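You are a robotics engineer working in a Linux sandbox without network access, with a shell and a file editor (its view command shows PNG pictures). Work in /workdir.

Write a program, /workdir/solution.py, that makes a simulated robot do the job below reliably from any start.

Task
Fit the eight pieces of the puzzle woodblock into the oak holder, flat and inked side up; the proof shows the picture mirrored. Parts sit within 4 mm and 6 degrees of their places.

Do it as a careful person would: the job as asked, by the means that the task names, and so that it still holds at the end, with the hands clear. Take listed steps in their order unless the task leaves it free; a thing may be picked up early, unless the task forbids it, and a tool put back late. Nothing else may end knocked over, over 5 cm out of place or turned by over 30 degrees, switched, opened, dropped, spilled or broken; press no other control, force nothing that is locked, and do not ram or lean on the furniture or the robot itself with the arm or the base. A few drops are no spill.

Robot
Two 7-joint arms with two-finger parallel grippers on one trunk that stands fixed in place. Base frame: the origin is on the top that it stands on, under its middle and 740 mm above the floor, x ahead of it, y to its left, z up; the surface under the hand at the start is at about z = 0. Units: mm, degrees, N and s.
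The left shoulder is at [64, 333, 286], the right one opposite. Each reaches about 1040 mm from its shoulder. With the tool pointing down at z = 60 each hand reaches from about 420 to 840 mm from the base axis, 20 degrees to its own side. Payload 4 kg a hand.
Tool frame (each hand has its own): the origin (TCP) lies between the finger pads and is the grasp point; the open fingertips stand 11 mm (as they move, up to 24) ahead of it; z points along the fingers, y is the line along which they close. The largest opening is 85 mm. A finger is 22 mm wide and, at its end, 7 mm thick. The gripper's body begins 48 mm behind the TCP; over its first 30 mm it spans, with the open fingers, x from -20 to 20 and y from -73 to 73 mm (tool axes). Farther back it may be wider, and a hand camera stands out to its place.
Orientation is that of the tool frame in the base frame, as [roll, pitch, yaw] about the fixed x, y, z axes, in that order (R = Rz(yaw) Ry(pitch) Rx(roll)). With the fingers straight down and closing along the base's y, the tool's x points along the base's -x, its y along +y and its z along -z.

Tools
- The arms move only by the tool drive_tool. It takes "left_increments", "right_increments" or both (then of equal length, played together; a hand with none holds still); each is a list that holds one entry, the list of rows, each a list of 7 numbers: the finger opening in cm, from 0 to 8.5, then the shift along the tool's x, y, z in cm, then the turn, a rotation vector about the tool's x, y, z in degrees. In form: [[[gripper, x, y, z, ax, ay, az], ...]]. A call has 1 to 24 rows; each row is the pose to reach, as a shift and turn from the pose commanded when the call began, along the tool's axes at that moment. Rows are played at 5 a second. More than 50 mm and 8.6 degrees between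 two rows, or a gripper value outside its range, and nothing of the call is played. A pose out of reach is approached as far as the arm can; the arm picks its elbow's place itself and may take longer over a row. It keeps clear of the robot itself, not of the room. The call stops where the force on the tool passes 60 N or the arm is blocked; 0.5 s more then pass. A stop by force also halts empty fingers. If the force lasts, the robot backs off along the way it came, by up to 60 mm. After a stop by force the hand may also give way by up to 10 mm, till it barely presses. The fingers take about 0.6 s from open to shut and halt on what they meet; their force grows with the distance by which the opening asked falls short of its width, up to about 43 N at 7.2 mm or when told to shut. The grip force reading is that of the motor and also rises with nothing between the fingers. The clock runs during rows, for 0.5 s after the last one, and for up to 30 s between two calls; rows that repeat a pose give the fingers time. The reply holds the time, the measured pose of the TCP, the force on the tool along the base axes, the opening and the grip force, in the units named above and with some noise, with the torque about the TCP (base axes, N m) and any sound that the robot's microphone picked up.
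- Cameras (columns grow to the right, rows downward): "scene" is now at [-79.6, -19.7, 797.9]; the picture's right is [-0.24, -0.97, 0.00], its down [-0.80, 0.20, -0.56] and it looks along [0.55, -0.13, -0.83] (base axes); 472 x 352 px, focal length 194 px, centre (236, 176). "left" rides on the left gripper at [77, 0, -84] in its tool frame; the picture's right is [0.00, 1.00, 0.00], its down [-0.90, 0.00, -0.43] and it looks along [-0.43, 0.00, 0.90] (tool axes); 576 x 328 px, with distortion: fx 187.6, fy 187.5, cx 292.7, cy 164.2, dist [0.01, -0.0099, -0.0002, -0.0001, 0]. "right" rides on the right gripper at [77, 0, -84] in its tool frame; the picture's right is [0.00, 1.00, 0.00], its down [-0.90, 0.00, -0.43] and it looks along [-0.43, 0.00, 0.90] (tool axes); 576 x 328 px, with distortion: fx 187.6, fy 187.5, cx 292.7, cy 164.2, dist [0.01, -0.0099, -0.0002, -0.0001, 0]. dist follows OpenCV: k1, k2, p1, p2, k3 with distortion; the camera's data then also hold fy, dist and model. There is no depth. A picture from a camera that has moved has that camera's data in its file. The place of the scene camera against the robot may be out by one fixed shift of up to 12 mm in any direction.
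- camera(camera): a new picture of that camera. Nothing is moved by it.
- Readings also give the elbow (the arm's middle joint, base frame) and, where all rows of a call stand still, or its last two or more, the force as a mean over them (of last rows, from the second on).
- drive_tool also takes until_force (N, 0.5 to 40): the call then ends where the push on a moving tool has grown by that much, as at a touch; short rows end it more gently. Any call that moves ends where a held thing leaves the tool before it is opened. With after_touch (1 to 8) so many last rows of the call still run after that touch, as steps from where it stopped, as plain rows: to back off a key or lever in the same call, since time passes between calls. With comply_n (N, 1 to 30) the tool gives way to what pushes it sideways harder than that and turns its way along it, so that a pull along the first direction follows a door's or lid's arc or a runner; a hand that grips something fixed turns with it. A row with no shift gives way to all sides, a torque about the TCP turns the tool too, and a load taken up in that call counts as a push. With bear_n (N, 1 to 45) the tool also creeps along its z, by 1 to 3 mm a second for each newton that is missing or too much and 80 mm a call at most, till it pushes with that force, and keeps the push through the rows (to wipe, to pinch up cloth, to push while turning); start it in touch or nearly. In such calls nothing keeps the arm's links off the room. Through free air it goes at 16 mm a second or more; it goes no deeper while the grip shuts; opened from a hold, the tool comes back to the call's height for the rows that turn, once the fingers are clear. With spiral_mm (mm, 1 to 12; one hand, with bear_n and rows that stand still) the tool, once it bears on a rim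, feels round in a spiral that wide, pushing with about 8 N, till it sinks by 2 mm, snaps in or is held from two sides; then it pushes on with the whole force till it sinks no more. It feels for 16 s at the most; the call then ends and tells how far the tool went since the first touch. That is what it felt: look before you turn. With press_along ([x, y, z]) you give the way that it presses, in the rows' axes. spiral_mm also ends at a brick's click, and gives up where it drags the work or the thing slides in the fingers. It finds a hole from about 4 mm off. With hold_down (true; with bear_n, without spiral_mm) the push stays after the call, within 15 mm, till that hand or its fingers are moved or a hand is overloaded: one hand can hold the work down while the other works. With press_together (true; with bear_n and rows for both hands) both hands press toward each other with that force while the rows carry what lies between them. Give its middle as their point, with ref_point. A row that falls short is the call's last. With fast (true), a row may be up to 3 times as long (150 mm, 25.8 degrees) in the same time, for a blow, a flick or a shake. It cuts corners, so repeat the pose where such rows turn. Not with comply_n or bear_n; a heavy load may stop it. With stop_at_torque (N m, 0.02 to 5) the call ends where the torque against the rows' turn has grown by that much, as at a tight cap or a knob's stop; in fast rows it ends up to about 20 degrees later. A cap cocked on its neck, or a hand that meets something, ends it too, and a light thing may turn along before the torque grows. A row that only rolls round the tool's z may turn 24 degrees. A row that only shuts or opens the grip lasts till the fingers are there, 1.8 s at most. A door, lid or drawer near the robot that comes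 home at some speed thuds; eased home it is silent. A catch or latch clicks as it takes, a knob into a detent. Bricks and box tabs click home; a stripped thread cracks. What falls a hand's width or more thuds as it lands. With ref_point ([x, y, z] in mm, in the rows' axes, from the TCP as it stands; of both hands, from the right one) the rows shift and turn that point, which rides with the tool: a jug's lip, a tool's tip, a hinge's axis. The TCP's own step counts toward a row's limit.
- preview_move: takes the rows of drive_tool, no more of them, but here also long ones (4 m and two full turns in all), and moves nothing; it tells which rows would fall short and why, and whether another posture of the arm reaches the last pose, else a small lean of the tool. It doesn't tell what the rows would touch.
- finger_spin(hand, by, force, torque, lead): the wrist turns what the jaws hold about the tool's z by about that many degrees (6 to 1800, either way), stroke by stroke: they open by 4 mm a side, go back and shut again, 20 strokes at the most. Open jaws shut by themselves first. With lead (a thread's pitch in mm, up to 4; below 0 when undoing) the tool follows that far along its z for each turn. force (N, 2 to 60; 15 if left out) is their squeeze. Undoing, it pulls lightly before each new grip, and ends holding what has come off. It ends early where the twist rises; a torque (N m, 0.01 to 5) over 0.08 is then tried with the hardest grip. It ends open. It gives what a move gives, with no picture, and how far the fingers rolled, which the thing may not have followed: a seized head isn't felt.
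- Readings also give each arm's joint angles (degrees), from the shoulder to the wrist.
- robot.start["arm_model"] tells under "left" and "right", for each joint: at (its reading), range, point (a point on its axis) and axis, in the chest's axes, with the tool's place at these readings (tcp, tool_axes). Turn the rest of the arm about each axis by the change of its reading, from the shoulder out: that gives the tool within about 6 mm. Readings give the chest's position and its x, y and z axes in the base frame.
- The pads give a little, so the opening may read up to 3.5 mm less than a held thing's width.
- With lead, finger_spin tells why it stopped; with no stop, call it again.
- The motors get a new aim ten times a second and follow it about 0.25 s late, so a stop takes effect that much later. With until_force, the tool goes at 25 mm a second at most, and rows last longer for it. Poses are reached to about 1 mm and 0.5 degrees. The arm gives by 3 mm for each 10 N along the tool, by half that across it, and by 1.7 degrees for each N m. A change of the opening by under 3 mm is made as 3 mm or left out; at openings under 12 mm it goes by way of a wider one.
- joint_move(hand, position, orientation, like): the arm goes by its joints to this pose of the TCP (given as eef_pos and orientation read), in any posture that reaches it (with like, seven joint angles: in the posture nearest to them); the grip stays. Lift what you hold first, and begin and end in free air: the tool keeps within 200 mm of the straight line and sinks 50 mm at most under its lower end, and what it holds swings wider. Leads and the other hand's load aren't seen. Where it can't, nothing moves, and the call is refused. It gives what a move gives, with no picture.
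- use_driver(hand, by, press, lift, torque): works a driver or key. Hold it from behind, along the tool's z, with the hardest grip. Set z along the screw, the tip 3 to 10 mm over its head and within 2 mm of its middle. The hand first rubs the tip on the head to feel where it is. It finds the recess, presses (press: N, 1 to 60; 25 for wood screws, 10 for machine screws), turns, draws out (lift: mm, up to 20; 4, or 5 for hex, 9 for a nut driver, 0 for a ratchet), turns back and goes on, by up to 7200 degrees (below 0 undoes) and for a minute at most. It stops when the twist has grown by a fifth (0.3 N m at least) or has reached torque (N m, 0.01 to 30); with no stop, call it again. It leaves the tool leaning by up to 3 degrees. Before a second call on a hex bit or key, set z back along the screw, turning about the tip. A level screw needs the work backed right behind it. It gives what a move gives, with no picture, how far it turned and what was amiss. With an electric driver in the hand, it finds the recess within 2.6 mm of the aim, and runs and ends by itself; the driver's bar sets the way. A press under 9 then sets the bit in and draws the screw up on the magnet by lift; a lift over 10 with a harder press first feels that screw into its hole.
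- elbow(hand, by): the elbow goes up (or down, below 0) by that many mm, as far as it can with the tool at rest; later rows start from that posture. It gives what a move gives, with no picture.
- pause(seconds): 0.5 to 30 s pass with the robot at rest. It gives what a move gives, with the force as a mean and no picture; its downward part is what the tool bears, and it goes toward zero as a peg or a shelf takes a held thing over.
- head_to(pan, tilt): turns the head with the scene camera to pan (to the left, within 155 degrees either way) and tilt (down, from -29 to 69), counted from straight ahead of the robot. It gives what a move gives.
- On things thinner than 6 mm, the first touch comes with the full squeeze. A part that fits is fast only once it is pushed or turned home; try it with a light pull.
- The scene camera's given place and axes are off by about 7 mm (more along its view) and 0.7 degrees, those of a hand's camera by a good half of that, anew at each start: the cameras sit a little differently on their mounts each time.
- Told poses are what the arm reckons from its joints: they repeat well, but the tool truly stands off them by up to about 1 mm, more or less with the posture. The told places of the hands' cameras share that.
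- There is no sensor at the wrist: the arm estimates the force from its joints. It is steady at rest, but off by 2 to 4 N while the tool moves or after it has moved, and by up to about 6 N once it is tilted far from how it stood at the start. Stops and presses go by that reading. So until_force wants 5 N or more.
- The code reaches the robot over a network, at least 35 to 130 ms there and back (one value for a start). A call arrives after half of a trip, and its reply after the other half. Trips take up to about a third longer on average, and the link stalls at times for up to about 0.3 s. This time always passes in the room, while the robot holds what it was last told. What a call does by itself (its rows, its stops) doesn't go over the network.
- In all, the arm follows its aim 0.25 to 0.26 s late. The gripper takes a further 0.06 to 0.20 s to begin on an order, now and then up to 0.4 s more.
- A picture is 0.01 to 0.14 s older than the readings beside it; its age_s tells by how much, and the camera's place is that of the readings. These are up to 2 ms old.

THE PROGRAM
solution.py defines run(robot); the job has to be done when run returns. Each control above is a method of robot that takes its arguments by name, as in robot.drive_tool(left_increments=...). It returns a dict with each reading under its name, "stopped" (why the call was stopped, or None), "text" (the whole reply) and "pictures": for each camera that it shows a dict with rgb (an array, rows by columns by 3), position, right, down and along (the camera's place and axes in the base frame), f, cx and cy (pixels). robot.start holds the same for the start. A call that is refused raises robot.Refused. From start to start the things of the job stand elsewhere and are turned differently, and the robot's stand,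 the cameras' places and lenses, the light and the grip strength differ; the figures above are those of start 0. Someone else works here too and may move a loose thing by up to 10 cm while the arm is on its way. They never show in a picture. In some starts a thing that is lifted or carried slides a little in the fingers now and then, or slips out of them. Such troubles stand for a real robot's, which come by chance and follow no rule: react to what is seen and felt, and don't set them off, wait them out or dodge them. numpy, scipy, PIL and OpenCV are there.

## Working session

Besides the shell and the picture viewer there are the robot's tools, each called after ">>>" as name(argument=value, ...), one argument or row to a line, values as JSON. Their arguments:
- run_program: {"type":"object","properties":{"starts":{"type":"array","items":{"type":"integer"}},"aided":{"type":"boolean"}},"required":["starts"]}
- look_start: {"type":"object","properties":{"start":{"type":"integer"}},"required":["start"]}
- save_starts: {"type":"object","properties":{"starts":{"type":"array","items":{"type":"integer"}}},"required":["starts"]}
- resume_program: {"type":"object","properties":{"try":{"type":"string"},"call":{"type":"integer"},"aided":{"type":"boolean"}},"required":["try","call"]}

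Start 0 reads:
t: 0.0
left_eef_pos: [374.7, -35.1, 278.2]
left_orientation: [-180.0, 0.0, 180.0]
left_contact_force: [0.0, 0.0, 0.0]
left_torque: [0.0, 0.0, 0.0]
left_opening: 85.2
left_gripper_force: 0.1
left_joint angles: [55.6, 24.9, 10.2, 79.9, -4.4, 75.5, 134.7]
left_elbow: [165.0, 185.9, 666.7]
right_eef_pos: [491.7, -528.6, 277.9]
right_orientation: [-180.0, 0.0, -179.9]
right_contact_force: [0.0, 0.0, 0.0]
right_torque: [0.0, 0.0, 0.0]
right_opening: 85.2
right_gripper_force: 0.0
right_joint angles: [-1.6, 26.4, 36.6, 82.1, -15.8, 76.8, -141.0]
right_elbow: [249.9, -342.0, 661.0]
chest position: [-0.1, 0.1, 285.7]
chest axes: [[1.0, 0.0, 0.0], [0.0, 1.0, 0.0], [0.0, 0.0, 1.0]]
head pan, tilt: [-13.7, 55.7]
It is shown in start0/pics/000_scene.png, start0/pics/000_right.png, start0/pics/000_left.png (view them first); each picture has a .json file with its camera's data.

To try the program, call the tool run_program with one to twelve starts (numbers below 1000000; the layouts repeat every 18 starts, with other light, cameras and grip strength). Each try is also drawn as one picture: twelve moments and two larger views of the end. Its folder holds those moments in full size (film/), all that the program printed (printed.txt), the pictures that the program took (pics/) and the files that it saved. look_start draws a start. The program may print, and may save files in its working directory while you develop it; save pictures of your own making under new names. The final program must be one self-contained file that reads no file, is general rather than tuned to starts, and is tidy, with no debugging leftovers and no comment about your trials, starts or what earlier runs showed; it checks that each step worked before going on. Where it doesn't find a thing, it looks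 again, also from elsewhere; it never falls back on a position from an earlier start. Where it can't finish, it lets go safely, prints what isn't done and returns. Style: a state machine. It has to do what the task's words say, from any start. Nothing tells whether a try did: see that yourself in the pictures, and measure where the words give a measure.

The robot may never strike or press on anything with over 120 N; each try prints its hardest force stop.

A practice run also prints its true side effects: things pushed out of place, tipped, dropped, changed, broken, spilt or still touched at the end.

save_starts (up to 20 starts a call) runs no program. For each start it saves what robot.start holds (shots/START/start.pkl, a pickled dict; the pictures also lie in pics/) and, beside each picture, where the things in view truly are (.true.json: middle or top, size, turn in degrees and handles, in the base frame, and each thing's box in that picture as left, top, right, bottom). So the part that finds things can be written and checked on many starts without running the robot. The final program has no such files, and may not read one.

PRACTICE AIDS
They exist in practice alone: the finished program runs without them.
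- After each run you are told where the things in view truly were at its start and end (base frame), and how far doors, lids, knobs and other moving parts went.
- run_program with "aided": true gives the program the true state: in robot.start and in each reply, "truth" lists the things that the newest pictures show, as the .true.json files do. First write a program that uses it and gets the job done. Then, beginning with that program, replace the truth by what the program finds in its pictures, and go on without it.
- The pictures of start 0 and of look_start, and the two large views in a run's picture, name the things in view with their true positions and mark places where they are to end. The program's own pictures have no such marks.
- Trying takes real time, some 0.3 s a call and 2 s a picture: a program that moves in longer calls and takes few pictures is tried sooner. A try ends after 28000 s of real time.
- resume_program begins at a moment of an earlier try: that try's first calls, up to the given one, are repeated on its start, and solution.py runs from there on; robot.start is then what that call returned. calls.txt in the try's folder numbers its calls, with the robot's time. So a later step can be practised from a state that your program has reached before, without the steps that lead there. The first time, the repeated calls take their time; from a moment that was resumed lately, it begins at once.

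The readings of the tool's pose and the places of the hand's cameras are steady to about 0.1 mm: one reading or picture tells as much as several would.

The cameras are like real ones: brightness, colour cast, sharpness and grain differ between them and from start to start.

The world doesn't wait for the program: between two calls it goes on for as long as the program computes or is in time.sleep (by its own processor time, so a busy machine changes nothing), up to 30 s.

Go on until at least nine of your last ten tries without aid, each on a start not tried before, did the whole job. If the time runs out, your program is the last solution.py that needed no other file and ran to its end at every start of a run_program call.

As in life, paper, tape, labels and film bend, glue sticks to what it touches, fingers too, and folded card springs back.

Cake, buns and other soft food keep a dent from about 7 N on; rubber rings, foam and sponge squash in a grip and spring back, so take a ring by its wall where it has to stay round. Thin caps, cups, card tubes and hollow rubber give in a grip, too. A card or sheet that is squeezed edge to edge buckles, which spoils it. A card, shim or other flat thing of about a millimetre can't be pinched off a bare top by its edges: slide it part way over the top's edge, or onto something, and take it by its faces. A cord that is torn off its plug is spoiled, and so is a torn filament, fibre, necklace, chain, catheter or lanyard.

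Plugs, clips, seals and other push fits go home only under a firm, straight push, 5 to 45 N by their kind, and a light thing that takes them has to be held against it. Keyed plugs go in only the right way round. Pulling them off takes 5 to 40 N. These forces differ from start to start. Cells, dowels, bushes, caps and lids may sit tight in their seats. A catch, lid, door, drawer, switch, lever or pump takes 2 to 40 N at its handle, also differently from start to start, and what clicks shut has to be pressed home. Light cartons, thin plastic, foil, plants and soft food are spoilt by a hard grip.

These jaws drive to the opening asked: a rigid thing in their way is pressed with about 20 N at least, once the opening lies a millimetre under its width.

```bash
cd /workdir; ls -laR . | head -50; cat start0/pics/*.json; nproc; free -g; python3 -c "import cv2, scipy, numpy; print(cv2.__version__, scipy.__version__, numpy.__version__)"
```

```text
.:
total 16
drwxr-xr-x  4 agent agent 4096 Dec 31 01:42 .
drwxr-xr-x 22 root  root  4096 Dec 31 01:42 ..
drwxr-xr-x  2 agent agent 4096 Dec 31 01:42 pics
drwxr-xr-x  3 agent agent 4096 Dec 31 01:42 start0

./pics:
total 8
drwxr-xr-x 2 agent agent 4096 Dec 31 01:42 .
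drwxr-xr-x 4 agent agent 4096 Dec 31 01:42 ..

./start0:
total 12
drwxr-xr-x 3 agent agent 4096 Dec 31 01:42 .
drwxr-xr-x 4 agent agent 4096 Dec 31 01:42 ..
drwxr-xr-x 2 agent agent 4096 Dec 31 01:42 pics

./start0/pics:
total 912
drwxr-xr-x 2 agent agent   4096 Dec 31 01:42 .
drwxr-xr-x 3 agent agent   4096 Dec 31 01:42 ..
-rw-r--r-- 1 agent agent    269 Jan  1  1970 000_left.json
-rw-r--r-- 1 agent agent 315579 Jan  1  1970 000_left.png
-rw-r--r-- 1 agent agent    267 Jan  1  1970 000_right.json
-rw-r--r-- 1 agent agent 303975 Jan  1  1970 000_right.png
-rw-r--r-- 1 agent agent    195 Jan  1  1970 000_scene.json
-rw-r--r-- 1 agent agent 283406 Jan  1  1970 000_scene.png
{"position": [297.3, -35.5, 362.8], "right": [0.0005, 1.0, -0.0], "down": [0.9022, -0.0005, 0.4313], "along": [0.4313, -0.0002, -0.9022], "f": 187.6, "cx": 292.7, "cy": 164.2, "fy": 187.5, "dist": [0.01, -0.0099, -0.0002, -0.0001, 0], "model": "radial", "age_s": 0.085}{"position": [414.5, -529.4, 362.4], "right": [0.0, 1.0, 0.0011], "down": [0.9022, -0.0005, 0.4313], "along": [0.4313, 0.0009, -0.9022], "f": 187.6, "cx": 292.7, "cy": 164.2, "fy": 187.5, "dist": [0.01, -0.0099, -0.0002, -0.0001, 0], "model": "radial", "age_s": 0.08}{"position": [-79.6, -19.7, 797.9], "right": [-0.2373, -0.9714, 0.0], "down": [-0.8023, 0.196, -0.5638], "along": [0.5477, -0.1338, -0.8259], "f": 194.1, "cx": 236.0, "cy": 176.0, "age_s": 0.102}2
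               total        used        free      shared  buff/cache   available
Mem:               3           0           3           0           0           3
Swap:              0           0           0
4.12.0 1.16.1 2.3.5
```

View /workdir/start0/pics/000_scene.png

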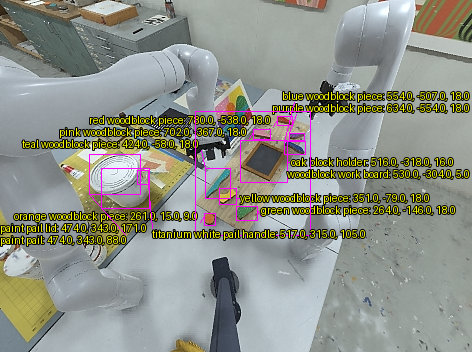

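View /workdir/start0/pics/000_left.png

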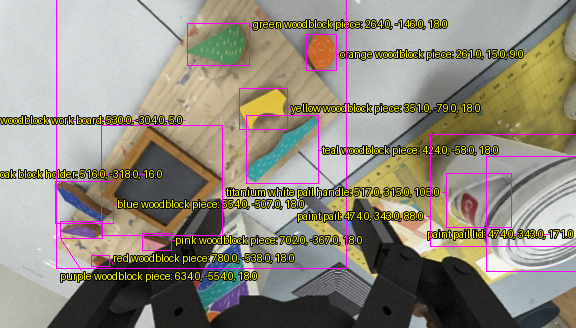

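View /workdir/start0/pics/000_right.png

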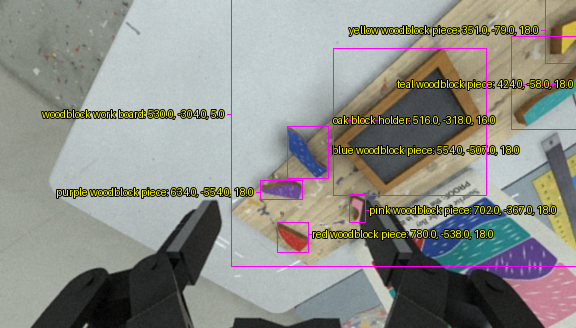

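>>> save_starts(
  starts=[0,1,2,3,4,5,6,7,8,9,10,11,12,13,14,15,16,17],
)

```text
shots/0: start.pkl, pics/000_scene.true.json, pics/000_right.true.json, pics/000_left.true.json
shots/1: start.pkl, pics/000_scene.true.json, pics/000_right.true.json, pics/000_left.true.json
shots/2: start.pkl, pics/000_scene.true.json, pics/000_right.true.json, pics/000_left.true.json
shots/3: start.pkl, pics/000_scene.true.json, pics/000_right.true.json, pics/000_left.true.json
shots/4: start.pkl, pics/000_scene.true.json, pics/000_right.true.json, pics/000_left.true.json
shots/5: start.pkl, pics/000_scene.true.json, pics/000_right.true.json, pics/000_left.true.json
shots/6: start.pkl, pics/000_scene.true.json, pics/000_right.true.json, pics/000_left.true.json
shots/7: start.pkl, pics/000_scene.true.json, pics/000_right.true.json, pics/000_left.true.json
shots/8: start.pkl, pics/000_scene.true.json, pics/000_right.true.json, pics/000_left.true.json
shots/9: start.pkl, pics/000_scene.true.json, pics/000_right.true.json, pics/000_left.true.json
shots/10: start.pkl, pics/000_scene.true.json, pics/000_right.true.json, pics/000_left.true.json
shots/11: start.pkl, pics/000_scene.true.json, pics/000_right.true.json, pics/000_left.true.json
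shots/12: start.pkl, pics/000_scene.true.json, pics/000_right.true.json, pics/000_left.true.json
shots/13: start.pkl, pics/000_scene.true.json, pics/000_right.true.json, pics/000_left.true.json
shots/14: start.pkl, pics/000_scene.true.json, pics/000_right.true.json, pics/000_left.true.json
shots/15: start.pkl, pics/000_scene.true.json, pics/000_right.true.json, pics/000_left.true.json
shots/16: start.pkl, pics/000_scene.true.json, pics/000_right.true.json, pics/000_left.true.json
shots/17: start.pkl, pics/000_scene.true.json, pics/000_right.true.json, pics/000_left.true.json
```

>>> look_start(
  start=1,
)

```text
t: 0.0
left_eef_pos: [452.9, 83.7, 329.0]
left_orientation: [180.0, 0.1, -179.8]
left_contact_force: [0.0, 0.0, 0.0]
left_torque: [0.0, 0.0, 0.0]
left_opening: 85.2
left_gripper_force: 0.1
left_joint angles: [18.1, 22.7, -21.4, 75.6, 8.2, 83.1, 140.8]
left_elbow: [214.0, 285.8, 675.1]
right_eef_pos: [451.0, -303.4, 298.4]
right_orientation: [-180.0, 0.0, -180.0]
right_contact_force: [0.0, 0.0, 0.0]
right_torque: [0.0, 0.0, 0.0]
right_opening: 85.2
right_gripper_force: 0.0
right_joint angles: [-46.7, 38.2, -88.3, 92.5, 38.3, 87.0, 136.4]
right_elbow: [227.0, -524.0, 619.9]
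chest position: [0.0, -0.0, 285.7]
chest axes: [[1.0, 0.0004, 0.0], [-0.0004, 1.0, 0.0], [0.0, 0.0, 1.0]]
head pan, tilt: [-0.4, 59.1]
pictures: runs/002_start1/pics/000_scene.png, runs/002_start1/pics/000_right.png, runs/002_start1/pics/000_left.png
```

```bash
cd /workdir; ls shots/0 shots/0/pics; cat shots/0/pics/000_scene.true.json; echo; python3 -c "
import pickle
d=pickle.load(open('shots/0/start.pkl','rb'))
for k,v in d.items():
    if k=='pictures':
        for c,p in v.items(): print(c,{a:(b if a!='rgb' else b.shape) for a,b in p.items()})
    else: print(k,repr(v))
"
```

```text
shots/0:
pics
start.pkl

shots/0/pics:
000_left.json
000_left.png
000_left.true.json
000_right.json
000_right.png
000_right.true.json
000_scene.json
000_scene.png
000_scene.true.json
{"time_s": 0.0, "things": [{"name": "orange woodblock piece", "centre": [261.0, 15.0, 9.0], "size": [49.0, 45.0, 18.0], "yaw": 14.0, "tilt": 0, "foot_top_z": [0.0, 18.0], "box": [204, 213, 215, 225]}, {"name": "yellow woodblock piece", "centre": [351.0, -79.0, 18.0], "size": [83.0, 47.0, 18.0], "yaw": 115.0, "tilt": 0, "foot_top_z": [9.0, 27.0], "box": [219, 188, 236, 204]}, {"name": "pink woodblock piece", "centre": [702.0, -367.0, 18.0], "size": [101.0, 53.0, 18.0], "yaw": 62.0, "tilt": 0, "foot_top_z": [9.0, 27.0], "box": [253, 129, 270, 139]}, {"name": "green woodblock piece", "centre": [264.0, -146.0, 18.0], "size": [93.0, 45.0, 18.0], "yaw": -67.0, "tilt": 0, "foot_top_z": [9.0, 27.0], "box": [236, 206, 257, 220]}, {"name": "purple woodblock piece", "centre": [634.0, -554.0, 18.0], "size": [85.0, 34.0, 18.0], "yaw": 77.0, "tilt": 0, "foot_top_z": [9.0, 27.0], "box": [289, 133, 304, 140]}, {"name": "teal woodblock piece", "centre": [424.0, -58.0, 18.0], "size": [179.0, 32.0, 18.0], "yaw": -45.0, "tilt":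 0, "foot_top_z": [9.0, 27.0], "box": [205, 168, 230, 198]}, {"name": "blue woodblock piece", "centre": [554.0, -507.0, 18.0], "size": [115.0, 33.0, 18.0], "yaw": 42.0, "tilt": 0, "foot_top_z": [9.0, 27.0], "box": [284, 141, 305, 154]}, {"name": "red woodblock piece", "centre": [780.0, -538.0, 18.0], "size": [90.0, 40.0, 18.0], "yaw": -124.0, "tilt": 0, "foot_top_z": [9.0, 27.0], "box": [277, 116, 292, 125]}, {"name": "oak block holder", "centre": [516.0, -318.0, 16.0], "size": [216.0, 166.0, 14.0], "yaw": -45.0, "tilt": 0, "foot_top_z": [9.0, 23.0], "box": [240, 140, 287, 182]}, {"name": "woodblock work board", "centre": [530.0, -304.0, 5.0], "size": [780.0, 270.0, 9.0], "yaw": -45.0, "tilt": 0, "foot_top_z": [0.0, 9.0], "box": [195, 111, 310, 235]}, {"name": "paint pail lid", "centre": [474.0, 343.0, 171.0], "size": [188.0, 188.0, 17.0], "yaw": 57.0, "tilt": 0, "foot_top_z": [163.0, 180.0], "box": [89, 154, 140, 194]}, {"name": "titanium white pail handle", "centre": [517.0, 315.0, 105.0], "handles": [[550.0, 294.0, 77.0]], "moves": "turns", "axis": [0.54, 0.84, 0.0], "pivot": [474.0, 343.0, 142.0], "now": 126.0, "shut_open": [-126.0, 126.0], "box": [137, 170, 148, 184]}, {"name": "paint pail", "centre": [474.0, 343.0, 88.0], "size": [174.0, 170.0, 172.0], "yaw": 57.0, "tilt": 0, "foot_top_z": [2.0, 174.0], "box": [101, 168, 149, 208]}]}
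stopped None
text 't: 0.0\nleft_eef_pos: [374.7, -35.1, 278.2]\nleft_orientation: [-180.0, 0.0, 180.0]\nleft_contact_force: [0.0, 0.0, 0.0]\nleft_torque: [0.0, 0.0, 0.0]\nleft_opening: 85.2\nleft_gripper_force: 0.1\nleft_joint angles: [55.6, 24.9, 10.2, 79.9, -4.4, 75.5, 134.7]\nleft_elbow: [165.0, 185.9, 666.7]\nright_eef_pos: [491.7, -528.6, 277.9]\nright_orientation: [-180.0, 0.0, -179.9]\nright_contact_force: [0.0, 0.0, 0.0]\nright_torque: [0.0, 0.0, 0.0]\nright_opening: 85.2\nright_gripper_force: 0.0\nright_joint angles: [-1.6, 26.4, 36.6, 82.1, -15.8, 76.8, -141.0]\nright_elbow: [249.9, -342.0, 661.0]\nchest position: [-0.1, 0.1, 285.7]\nchest axes: [[1.0, 0.0, 0.0], [0.0, 1.0, 0.0], [0.0, 0.0, 1.0]]\nhead pan, tilt: [-13.7, 55.7]'
t 0.0
left_eef_pos [374.7, -35.1, 278.2]
left_orientation [-180.0, 0.0, 180.0]
left_contact_force [0.0, 0.0, 0.0]
left_torque [0.0, 0.0, 0.0]
left_opening 85.2
left_gripper_force 0.1
left_joint angles [55.6, 24.9, 10.2, 79.9, -4.4, 75.5, 134.7]
left_elbow [165.0, 185.9, 666.7]
right_eef_pos [491.7, -528.6, 277.9]
right_orientation [-180.0, 0.0, -179.9]
right_contact_force [0.0, 0.0, 0.0]
right_torque [0.0, 0.0, 0.0]
right_opening 85.2
right_gripper_force 0.0
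right_joint angles [-1.6, 26.4, 36.6, 82.1, -15.8, 76.8, -141.0]
right_elbow [249.9, -342.0, 661.0]
chest position [-0.1, 0.1, 285.7]
chest axes [[1.0, 0.0, 0.0], [0.0, 1.0, 0.0], [0.0, 0.0, 1.0]]
head pan, tilt [-13.7, 55.7]
scene {'position': array([-79.6, -19.7, 797.9]), 'right': array([-0.2373, -0.9714,  0.    ]), 'down': array([-0.8023,  0.196 , -0.5638]), 'along': array([ 0.5477, -0.1338, -0.8259]), 'f': 194.1, 'cx': 236.0, 'cy': 176.0, 'age_s': 0.102, 'rgb': (352, 472, 3)}
right {'position': array([ 414.5, -529.4,  362.4]), 'right': array([0.    , 1.    , 0.0011]), 'down': array([ 9.022e-01, -5.000e-04,  4.313e-01]), 'along': array([ 4.313e-01,  9.000e-04, -9.022e-01]), 'f': 187.6, 'cx': 292.7, 'cy': 164.2, 'fy': 187.5, 'dist': array([ 0.01  , -0.0099, -0.0002, -0.0001,  0.    ]), 'model': 'radial', 'age_s': 0.08, 'rgb': (328, 576, 3)}
left {'position': array([297.3, -35.5, 362.8]), 'right': array([ 5.e-04,  1.e+00, -0.e+00]), 'down': array([ 9.022e-01, -5.000e-04,  4.313e-01]), 'along': array([ 4.313e-01, -2.000e-04, -9.022e-01]), 'f': 187.6, 'cx': 292.7, 'cy': 164.2, 'fy': 187.5, 'dist': array([ 0.01  , -0.0099, -0.0002, -0.0001,  0.    ]), 'model': 'radial', 'age_s': 0.085, 'rgb': (328, 576, 3)}
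arm_model {'left': {'at': [55.64, 24.94, 10.21, 79.92, -4.43, 75.52, 134.69], 'range': [[-175.0, 175.0], [-126.0, 126.0], [-175.0, 175.0], [2.0, 145.0], [-175.0, 175.0], [-117.0, 117.0], [-175.0, 175.0]], 'point': [[60.0, 330.0, -128.3], [64.4, 333.0, 0.0], [119.8, 263.4, 190.8], [165.2, 185.8, 381.1], [302.7, 38.1, 328.6], [374.7, -34.9, 302.1], [374.6, -35.1, 134.6]], 'axis': [[0.0, 0.0, -1.0], [0.8255, 0.5643, 0.0], [0.2379, -0.348, 0.9068], [0.7218, 0.6881, 0.0747], [0.6816, -0.6878, -0.2498], [0.7103, 0.7039, -0.0001], [0.0001, -0.0002, -1.0]], 'slides': [False, False, False, False, False, False, False], 'tcp': [374.7, -35.1, -7.4], 'tool_axes': [[-1.0, -0.0008, -0.0001], [-0.0008, 1.0, -0.0002], [0.0001, -0.0002, -1.0]]}, 'right': {'at': [-1.6, 26.35, 36.61, 82.05, -15.81, 76.78, -140.97], 'range': [[-175.0, 175.0], [-126.0, 126.0], [-175.0, 175.0], [2.0, 145.0], [-175.0, 175.0], [-117.0, 117.0], [-175.0, 175.0]], 'point': [[60.0, -330.0, -128.3], [59.8, -335.4, 0.0], [153.0, -344.4, 188.6], [249.9, -341.9, 375.4], [411.2, -464.5, 326.0], [491.5, -529.2, 301.7], [491.6, -528.9, 134.2]], 'axis': [[0.0, 0.0, 1.0], [0.028, 0.9996, 0.0], [-0.4437, 0.0124, -0.8961], [0.5566, 0.7875, -0.2647], [-0.757, 0.612, 0.229], [0.6288, 0.7776, 0.0005], [-0.0001, -0.0006, 1.0]], 'slides': [False, False, False, False, False, False, False], 'tcp': [491.7, -528.8, -7.8], 'tool_axes': [[-1.0, -0.0012, -0.0001], [-0.0012, 1.0, 0.0006], [0.0001, 0.0006, -1.0]]}}
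```

View /workdir/runs/002_start1/pics/000_scene.png

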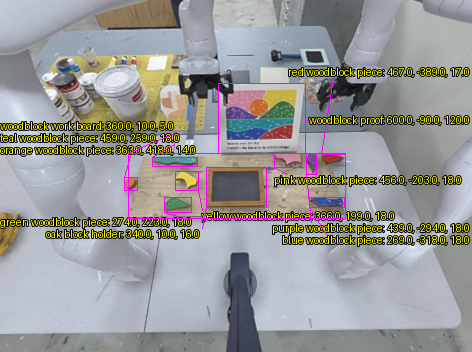

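```bash
cd /workdir; mkdir -p v; cat > sheet.py <<'E'
import pickle, numpy as np, cv2, json, sys
for g in range(3):
    ims=[]
    for s in range(g*6,g*6+6):
        d=pickle.load(open(f'shots/{s}/start.pkl','rb'))
        im=d['pictures']['scene']['rgb'][:,:,::-1].copy()
        im=cv2.resize(im,None,fx=1.4,fy=1.4,interpolation=cv2.INTER_CUBIC)
        cv2.putText(im,str(s),(5,25),0,0.9,(0,0,255),2)
        ims.append(im)
    cv2.imwrite(f'v/scene{g}.png',np.vstack([np.hstack(ims[:3]),np.hstack(ims[3:])]))
for s in range(18):
    d=pickle.load(open(f'shots/{s}/start.pkl','rb'))
    th={}
    for c in ('scene','left','right'):
        for t in json.load(open(f'shots/{s}/pics/000_{c}.true.json'))['things']: th[t['name']]=t
    print('--',s,d['left_eef_pos'],d['right_eef_pos'],d['head pan, tilt'],d['pictures']['scene']['position'], d['pictures']['left']['f'], d['pictures']['scene']['f'])
    for n,t in th.items():
        if s<4 or 'woodblock' not in n or 'piece' not in n or t['tilt']!=0 or t['centre'][2]!=18:
            print('   ',n,t['centre'],t.get('size'),t.get('yaw'),t.get('tilt'),t.get('foot_top_z'))
E
python3 sheet.py
```

```text
-- 0 [374.7, -35.1, 278.2] [491.7, -528.6, 277.9] [-13.7, 55.7] [-79.6 -19.7 797.9] 187.6 194.1
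    orange woodblock piece [261.0, 15.0, 9.0] [49.0, 45.0, 18.0] 14.0 0 [0.0, 18.0]
    yellow woodblock piece [351.0, -79.0, 18.0] [83.0, 47.0, 18.0] 115.0 0 [9.0, 27.0]
    pink woodblock piece [702.0, -367.0, 18.0] [101.0, 53.0, 18.0] 62.0 0 [9.0, 27.0]
    green woodblock piece [264.0, -146.0, 18.0] [93.0, 45.0, 18.0] -67.0 0 [9.0, 27.0]
    purple woodblock piece [634.0, -554.0, 18.0] [85.0, 34.0, 18.0] 77.0 0 [9.0, 27.0]
    teal woodblock piece [424.0, -58.0, 18.0] [179.0, 32.0, 18.0] -45.0 0 [9.0, 27.0]
    blue woodblock piece [554.0, -507.0, 18.0] [115.0, 33.0, 18.0] 42.0 0 [9.0, 27.0]
    red woodblock piece [780.0, -538.0, 18.0] [90.0, 40.0, 18.0] -124.0 0 [9.0, 27.0]
    oak block holder [516.0, -318.0, 16.0] [216.0, 166.0, 14.0] -45.0 0 [9.0, 23.0]
    woodblock work board [530.0, -304.0, 5.0] [780.0, 270.0, 9.0] -45.0 0 [0.0, 9.0]
    paint pail lid [474.0, 343.0, 171.0] [188.0, 188.0, 17.0] 57.0 0 [163.0, 180.0]
    titanium white pail handle [517.0, 315.0, 105.0] None None None None
    paint pail [474.0, 343.0, 88.0] [174.0, 170.0, 172.0] 57.0 0 [2.0, 174.0]
-- 1 [452.9, 83.7, 329.0] [451.0, -303.4, 298.4] [-0.4, 59.1] [-8.200e+01 -5.000e-01  7.931e+02] 187.6 230.3
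    orange woodblock piece [363.0, 418.0, 14.0] [49.0, 45.0, 18.0] 179.0 14 [0.0, 28.0]
    yellow woodblock piece [366.0, 199.0, 18.0] [83.0, 47.0, 18.0] -124.0 0 [9.0, 27.0]
    pink woodblock piece [456.0, -203.0, 18.0] [101.0, 53.0, 18.0] -89.0 0 [9.0, 27.0]
    green woodblock piece [274.0, 223.0, 18.0] [93.0, 45.0, 18.0] -79.0 0 [9.0, 27.0]
    purple woodblock piece [439.0, -294.0, 18.0] [85.0, 34.0, 18.0] -11.0 0 [9.0, 27.0]
    teal woodblock piece [459.0, 259.0, 18.0] [179.0, 32.0, 18.0] -90.0 0 [9.0, 27.0]
    blue woodblock piece [269.0, -318.0, 18.0] [115.0, 33.0, 18.0] -89.0 0 [9.0, 27.0]
    red woodblock piece [467.0, -389.0, 17.0] [90.0, 40.0, 18.0] -69.0 9 [0.0, 34.0]
    woodblock proof [600.0, -90.0, 120.0] [320.0, 178.0, 239.0] -90.0 0 [0.0, 239.0]
    oak block holder [340.0, 10.0, 16.0] [216.0, 166.0, 14.0] -90.0 0 [9.0, 23.0]
    woodblock work board [360.0, 10.0, 5.0] [780.0, 270.0, 9.0] -90.0 0 [0.0, 9.0]
-- 2 [428.5, 166.2, 262.8] [422.9, -180.5, 344.1] [15.4, 61.2] [-87.7  19.9 790.3] 187.6 217.4
    orange woodblock piece [363.0, 510.0, 16.0] [49.0, 45.0, 18.0] 116.0 16 [-2.0, 33.0]
    yellow woodblock piece [264.0, 516.0, 15.0] [83.0, 47.0, 18.0] -165.0 12 [-1.0, 31.0]
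    pink woodblock piece [415.0, -92.0, 18.0] [101.0, 53.0, 18.0] -82.0 0 [9.0, 27.0]
    green woodblock piece [335.0, 301.0, 18.0] [93.0, 45.0, 18.0] -41.0 0 [9.0, 27.0]
    purple woodblock piece [491.0, -242.0, 18.0] [85.0, 34.0, 18.0] -118.0 0 [9.0, 27.0]
    teal woodblock piece [469.0, 426.0, 18.0] [179.0, 32.0, 18.0] -78.0 0 [9.0, 27.0]
    blue woodblock piece [366.0, -282.0, 18.0] [115.0, 33.0, 18.0] 152.0 0 [9.0, 27.0]
    red woodblock piece [255.0, -96.0, 18.0] [90.0, 40.0, 18.0] 21.0 0 [9.0, 27.0]
    oak block holder [340.0, 110.0, 16.0] [216.0, 166.0, 14.0] -90.0 0 [9.0, 23.0]
    woodblock work board [360.0, 110.0, 5.0] [780.0, 270.0, 9.0] -90.0 0 [0.0, 9.0]
    woodblock proof [600.0, 10.0, 120.0] [320.0, 178.0, 239.0] -90.0 0 [0.0, 239.0]
-- 3 [538.1, 76.3, 302.9] [473.9, -410.8, 265.4] [-1.7, 62.9] [-87.7  -2.1 788.1] 187.6 220.4
    orange woodblock piece [377.0, 373.0, 18.0] [49.0, 45.0, 18.0] -104.0 0 [9.0, 27.0]
    yellow woodblock piece [350.0, 212.0, 18.0] [83.0, 47.0, 18.0] -143.0 0 [9.0, 27.0]
    pink woodblock piece [416.0, -191.0, 18.0] [101.0, 53.0, 18.0] -82.0 0 [9.0, 27.0]
    green woodblock piece [278.0, 350.0, 18.0] [93.0, 45.0, 18.0] -140.0 0 [9.0, 27.0]
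    purple woodblock piece [479.0, -289.0, 18.0] [85.0, 34.0, 18.0] 11.0 0 [9.0, 27.0]
    teal woodblock piece [459.0, 259.0, 18.0] [179.0, 32.0, 18.0] -90.0 0 [9.0, 27.0]
    blue woodblock piece [213.0, -302.0, 16.0] [115.0, 33.0, 18.0] -15.0 8 [-1.0, 34.0]
    red woodblock piece [340.0, -372.0, 18.0] [90.0, 40.0, 18.0] -10.0 0 [9.0, 27.0]
    woodblock proof [600.0, -90.0, 120.0] [320.0, 178.0, 239.0] -90.0 0 [0.0, 239.0]
    woodblock work board [360.0, 10.0, 5.0] [780.0, 270.0, 9.0] -90.0 0 [0.0, 9.0]
    oak block holder [340.0, 10.0, 16.0] [216.0, 166.0, 14.0] -90.0 0 [9.0, 23.0]
-- 4 [424.5, 176.9, 316.2] [466.5, -278.7, 343.3] [4.5, 60.8] [-84.6   5.9 790.9] 187.6 229.8
    green woodblock piece [412.0, 513.0, 15.0] [93.0, 45.0, 18.0] 180.0 16 [0.0, 30.0]
    purple woodblock piece [488.0, -260.0, 20.0] [85.0, 34.0, 18.0] 16.0 15 [0.0, 41.0]
    oak block holder [340.0, 110.0, 16.0] [216.0, 166.0, 14.0] -90.0 0 [9.0, 23.0]
    woodblock work board [360.0, 110.0, 5.0] [780.0, 270.0, 9.0] -90.0 0 [0.0, 9.0]
    woodblock proof [600.0, 10.0, 120.0] [320.0, 178.0, 239.0] -90.0 0 [0.0, 239.0]
-- 5 [405.9, 215.0, 292.0] [428.2, -167.0, 355.0] [19.9, 68.8] [-100.6   21.5  781.2] 187.6 210.1
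    green woodblock piece [195.0, 502.0, 18.0] [93.0, 45.0, 18.0] -44.0 15 [-4.0, 40.0]
    teal woodblock piece [331.0, 508.0, 17.0] [179.0, 32.0, 18.0] 112.0 6 [0.0, 35.0]
    woodblock proof [500.0, 10.0, 120.0] [320.0, 178.0, 239.0] -90.0 0 [0.0, 239.0]
    woodblock work board [260.0, 110.0, 5.0] [780.0, 270.0, 9.0] -90.0 0 [0.0, 9.0]
    oak block holder [240.0, 110.0, 16.0] [216.0, 166.0, 14.0] -90.0 0 [9.0, 23.0]
-- 6 [453.1, 81.6, 289.1] [507.2, -356.6, 307.0] [14.6, 68.8] [-98.8  15.9 781.2] 187.6 234.8
    green woodblock piece [353.0, 464.0, 14.0] [93.0, 45.0, 18.0] 20.0 19 [-7.0, 35.0]
    purple woodblock piece [456.0, -272.0, 16.0] [85.0, 34.0, 18.0] -159.0 12 [-2.0, 34.0]
    woodblock proof [550.0, -40.0, 120.0] [320.0, 178.0, 239.0] -90.0 0 [0.0, 239.0]
    oak block holder [290.0, 60.0, 16.0] [216.0, 166.0, 14.0] -90.0 0 [9.0, 23.0]
    woodblock work board [310.0, 60.0, 5.0] [780.0, 270.0, 9.0] -90.0 0 [0.0, 9.0]
-- 7 [463.1, 432.3, 336.6] [453.7, -78.0, 341.5] [22.2, 66.0] [-97.3  25.6 784.3] 187.6 244.0
    blue woodblock piece [217.0, -37.0, 17.0] [115.0, 33.0, 18.0] 46.0 10 [-1.0, 35.0]
    woodblock proof [600.0, 110.0, 120.0] [320.0, 178.0, 239.0] -90.0 0 [0.0, 239.0]
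    oak block holder [340.0, 210.0, 16.0] [216.0, 166.0, 14.0] -90.0 0 [9.0, 23.0]
    woodblock work board [360.0, 210.0, 5.0] [780.0, 270.0, 9.0] -90.0 0 [0.0, 9.0]
    paint pail lid [778.0, 707.0, 171.0] [188.0, 188.0, 17.0] 12.0 0 [163.0, 180.0]
-- 8 [453.0, -77.9, 331.1] [414.5, -506.2, 344.2] [-35.4, 55.2] [-92.  -48.3 798.6] 187.6 211.4
    orange woodblock piece [142.0, -40.0, 14.0] [49.0, 45.0, 18.0] 131.0 12 [0.0, 28.0]
    woodblock proof [700.0, -205.0, 120.0] [320.0, 178.0, 239.0] -45.0 0 [0.0, 239.0]
    oak block holder [445.0, -318.0, 16.0] [216.0, 166.0, 14.0] -45.0 0 [9.0, 23.0]
    woodblock work board [460.0, -304.0, 5.0] [780.0, 270.0, 9.0] -45.0 0 [0.0, 9.0]
-- 9 [459.7, 425.6, 292.2] [376.2, -7.9, 308.6] [24.1, 68.8] [-102.3   25.8  781.2] 187.6 187.0
    orange woodblock piece [425.0, 611.0, 15.0] [49.0, 45.0, 18.0] -50.0 17 [-3.0, 33.0]
    woodblock proof [600.0, 110.0, 120.0] [320.0, 178.0, 239.0] -90.0 0 [0.0, 239.0]
    oak block holder [340.0, 210.0, 16.0] [216.0, 166.0, 14.0] -90.0 0 [9.0, 23.0]
    woodblock work board [360.0, 210.0, 5.0] [780.0, 270.0, 9.0] -90.0 0 [0.0, 9.0]
    paint pail lid [778.0, 707.0, 171.0] [188.0, 188.0, 17.0] 12.0 0 [163.0, 180.0]
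    titanium white pail handle [789.0, 657.0, 105.0] None None None None
-- 10 [542.9, 23.1, 305.0] [471.3, -338.5, 262.3] [4.0, 63.5] [-88.6   5.  787.4] 187.6 216.5
    teal woodblock piece [352.0, 448.0, 18.0] [179.0, 32.0, 18.0] 92.0 6 [0.0, 37.0]
    red woodblock piece [463.0, -280.0, 15.0] [90.0, 40.0, 18.0] -16.0 10 [-2.0, 32.0]
    woodblock proof [550.0, -40.0, 120.0] [320.0, 178.0, 239.0] -90.0 0 [0.0, 239.0]
    woodblock work board [310.0, 60.0, 5.0] [780.0, 270.0, 9.0] -90.0 0 [0.0, 9.0]
    oak block holder [290.0, 60.0, 16.0] [216.0, 166.0, 14.0] -90.0 0 [9.0, 23.0]
-- 11 [368.6, -74.2, 347.7] [464.7, -500.6, 350.1] [-33.9, 59.9] [-96.2 -42.9 792. ] 187.6 235.6
    blue woodblock piece [585.0, -628.0, 17.0] [115.0, 33.0, 18.0] 15.0 11 [-2.0, 37.0]
    oak block holder [445.0, -318.0, 16.0] [216.0, 166.0, 14.0] -45.0 0 [9.0, 23.0]
    woodblock work board [460.0, -304.0, 5.0] [780.0, 270.0, 9.0] -45.0 0 [0.0, 9.0]
    woodblock proof [700.0, -205.0, 120.0] [320.0, 178.0, 239.0] -45.0 0 [0.0, 239.0]
-- 12 [455.3, 573.2, 319.4] [370.5, 66.1, 331.9] [25.8, 62.8] [-94.7  31.5 788.2] 187.6 233.1
    woodblock proof [500.0, 110.0, 120.0] [320.0, 178.0, 239.0] -90.0 0 [0.0, 239.0]
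    paint pail lid [678.0, 707.0, 171.0] [188.0, 188.0, 17.0] 12.0 0 [163.0, 180.0]
    titanium white pail handle [688.0, 657.0, 105.0] None None None None
    paint pail [678.0, 707.0, 88.0] [174.0, 170.0, 172.0] 12.0 0 [2.0, 174.0]
    oak block holder [240.0, 210.0, 16.0] [216.0, 166.0, 14.0] -90.0 0 [9.0, 23.0]
    woodblock work board [260.0, 210.0, 5.0] [780.0, 270.0, 9.0] -90.0 0 [0.0, 9.0]
    painted card cut-out [745.0, 524.0, 5.0] [112.0, 224.0, 1.0] 101.0 1 [3.0, 6.0]
-- 13 [436.2, 324.2, 300.3] [451.8, -88.9, 255.1] [10.5, 66.3] [-93.9  12.2 784. ] 187.6 202.0
    orange woodblock piece [296.0, 518.0, 14.0] [49.0, 45.0, 18.0] 116.0 13 [-2.0, 30.0]
    green woodblock piece [171.0, 503.0, 18.0] [93.0, 45.0, 18.0] 158.0 14 [0.0, 36.0]
    woodblock proof [500.0, 10.0, 120.0] [320.0, 178.0, 239.0] -90.0 0 [0.0, 239.0]
    woodblock work board [260.0, 110.0, 5.0] [780.0, 270.0, 9.0] -90.0 0 [0.0, 9.0]
    oak block holder [240.0, 110.0, 16.0] [216.0, 166.0, 14.0] -90.0 0 [9.0, 23.0]
    paint pail lid [678.0, 607.0, 171.0] [188.0, 188.0, 17.0] 12.0 0 [163.0, 180.0]
    titanium white pail handle [688.0, 557.0, 105.0] None None None None
    painted card cut-out [745.0, 424.0, 5.0] [112.0, 224.0, 1.0] 101.0 1 [3.0, 6.0]
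    paint pail [678.0, 607.0, 88.0] [174.0, 170.0, 172.0] 12.0 0 [2.0, 174.0]
-- 14 [424.4, 177.1, 283.2] [435.3, -148.1, 297.2] [9.1, 56.8] [-79.8  12.9 796.2] 187.6 178.3
    orange woodblock piece [219.0, 513.0, 15.0] [49.0, 45.0, 18.0] 118.0 15 [-2.0, 32.0]
    red woodblock piece [461.0, -262.0, 15.0] [90.0, 40.0, 18.0] 71.0 21 [0.0, 31.0]
    woodblock proof [550.0, 10.0, 120.0] [320.0, 178.0, 239.0] -90.0 0 [0.0, 239.0]
    oak block holder [290.0, 110.0, 16.0] [216.0, 166.0, 14.0] -90.0 0 [9.0, 23.0]
    woodblock work board [310.0, 110.0, 5.0] [780.0, 270.0, 9.0] -90.0 0 [0.0, 9.0]
-- 15 [453.7, 462.1, 291.2] [376.3, -6.9, 246.1] [27.6, 51.8] [-82.2  40.6 803.7] 187.6 178.9
    orange woodblock piece [335.0, 670.0, 9.0] [49.0, 45.0, 18.0] 9.0 0 [0.0, 18.0]
    purple woodblock piece [425.0, -194.0, 16.0] [85.0, 34.0, 18.0] 107.0 11 [-2.0, 33.0]
    woodblock proof [600.0, 110.0, 120.0] [320.0, 178.0, 239.0] -90.0 0 [0.0, 239.0]
    oak block holder [340.0, 210.0, 16.0] [216.0, 166.0, 14.0] -90.0 0 [9.0, 23.0]
    woodblock work board [360.0, 210.0, 5.0] [780.0, 270.0, 9.0] -90.0 0 [0.0, 9.0]
    paint pail lid [778.0, 707.0, 171.0] [188.0, 188.0, 17.0] 12.0 0 [163.0, 180.0]
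    titanium white pail handle [788.0, 657.0, 105.0] None None None None
-- 16 [538.9, 69.0, 353.3] [472.3, -270.5, 278.1] [6.6, 60.3] [-84.3   8.7 791.5] 187.6 187.2
    blue woodblock piece [113.0, -233.0, 17.0] [115.0, 33.0, 18.0] 5.0 8 [0.0, 33.0]
    red woodblock piece [411.0, -245.0, 14.0] [90.0, 40.0, 18.0] -45.0 16 [-7.0, 35.0]
    woodblock proof [500.0, 10.0, 120.0] [320.0, 178.0, 239.0] -90.0 0 [0.0, 239.0]
    ink rag [805.0, -336.0, 1.0] None None None None
    woodblock work board [260.0, 110.0, 5.0] [780.0, 270.0, 9.0] -90.0 0 [0.0, 9.0]
-- 17 [374.2, -37.5, 265.5] [433.5, -615.1, 263.3] [-18.4, 51.3] [-76.2 -27.9 804.4] 187.6 186.1
    red woodblock piece [737.0, -570.0, 20.0] [90.0, 40.0, 18.0] 105.0 13 [0.0, 40.0]
    oak block holder [445.0, -318.0, 16.0] [216.0, 166.0, 14.0] -45.0 0 [9.0, 23.0]
    woodblock work board [460.0, -304.0, 5.0] [780.0, 270.0, 9.0] -45.0 0 [0.0, 9.0]
    paint pail lid [404.0, 343.0, 171.0] [188.0, 188.0, 17.0] 57.0 0 [163.0, 180.0]
    titanium white pail handle [447.0, 315.0, 105.0] None None None None
    woodblock proof [700.0, -205.0, 120.0] [320.0, 178.0, 239.0] -45.0 0 [0.0, 239.0]
    paint pail [404.0, 343.0, 88.0] [174.0, 170.0, 172.0] 57.0 0 [2.0, 174.0]
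    painted card cut-out [580.0, 261.0, 5.0] [112.0, 224.0, 1.0] 146.0 1 [3.0, 6.0]
```

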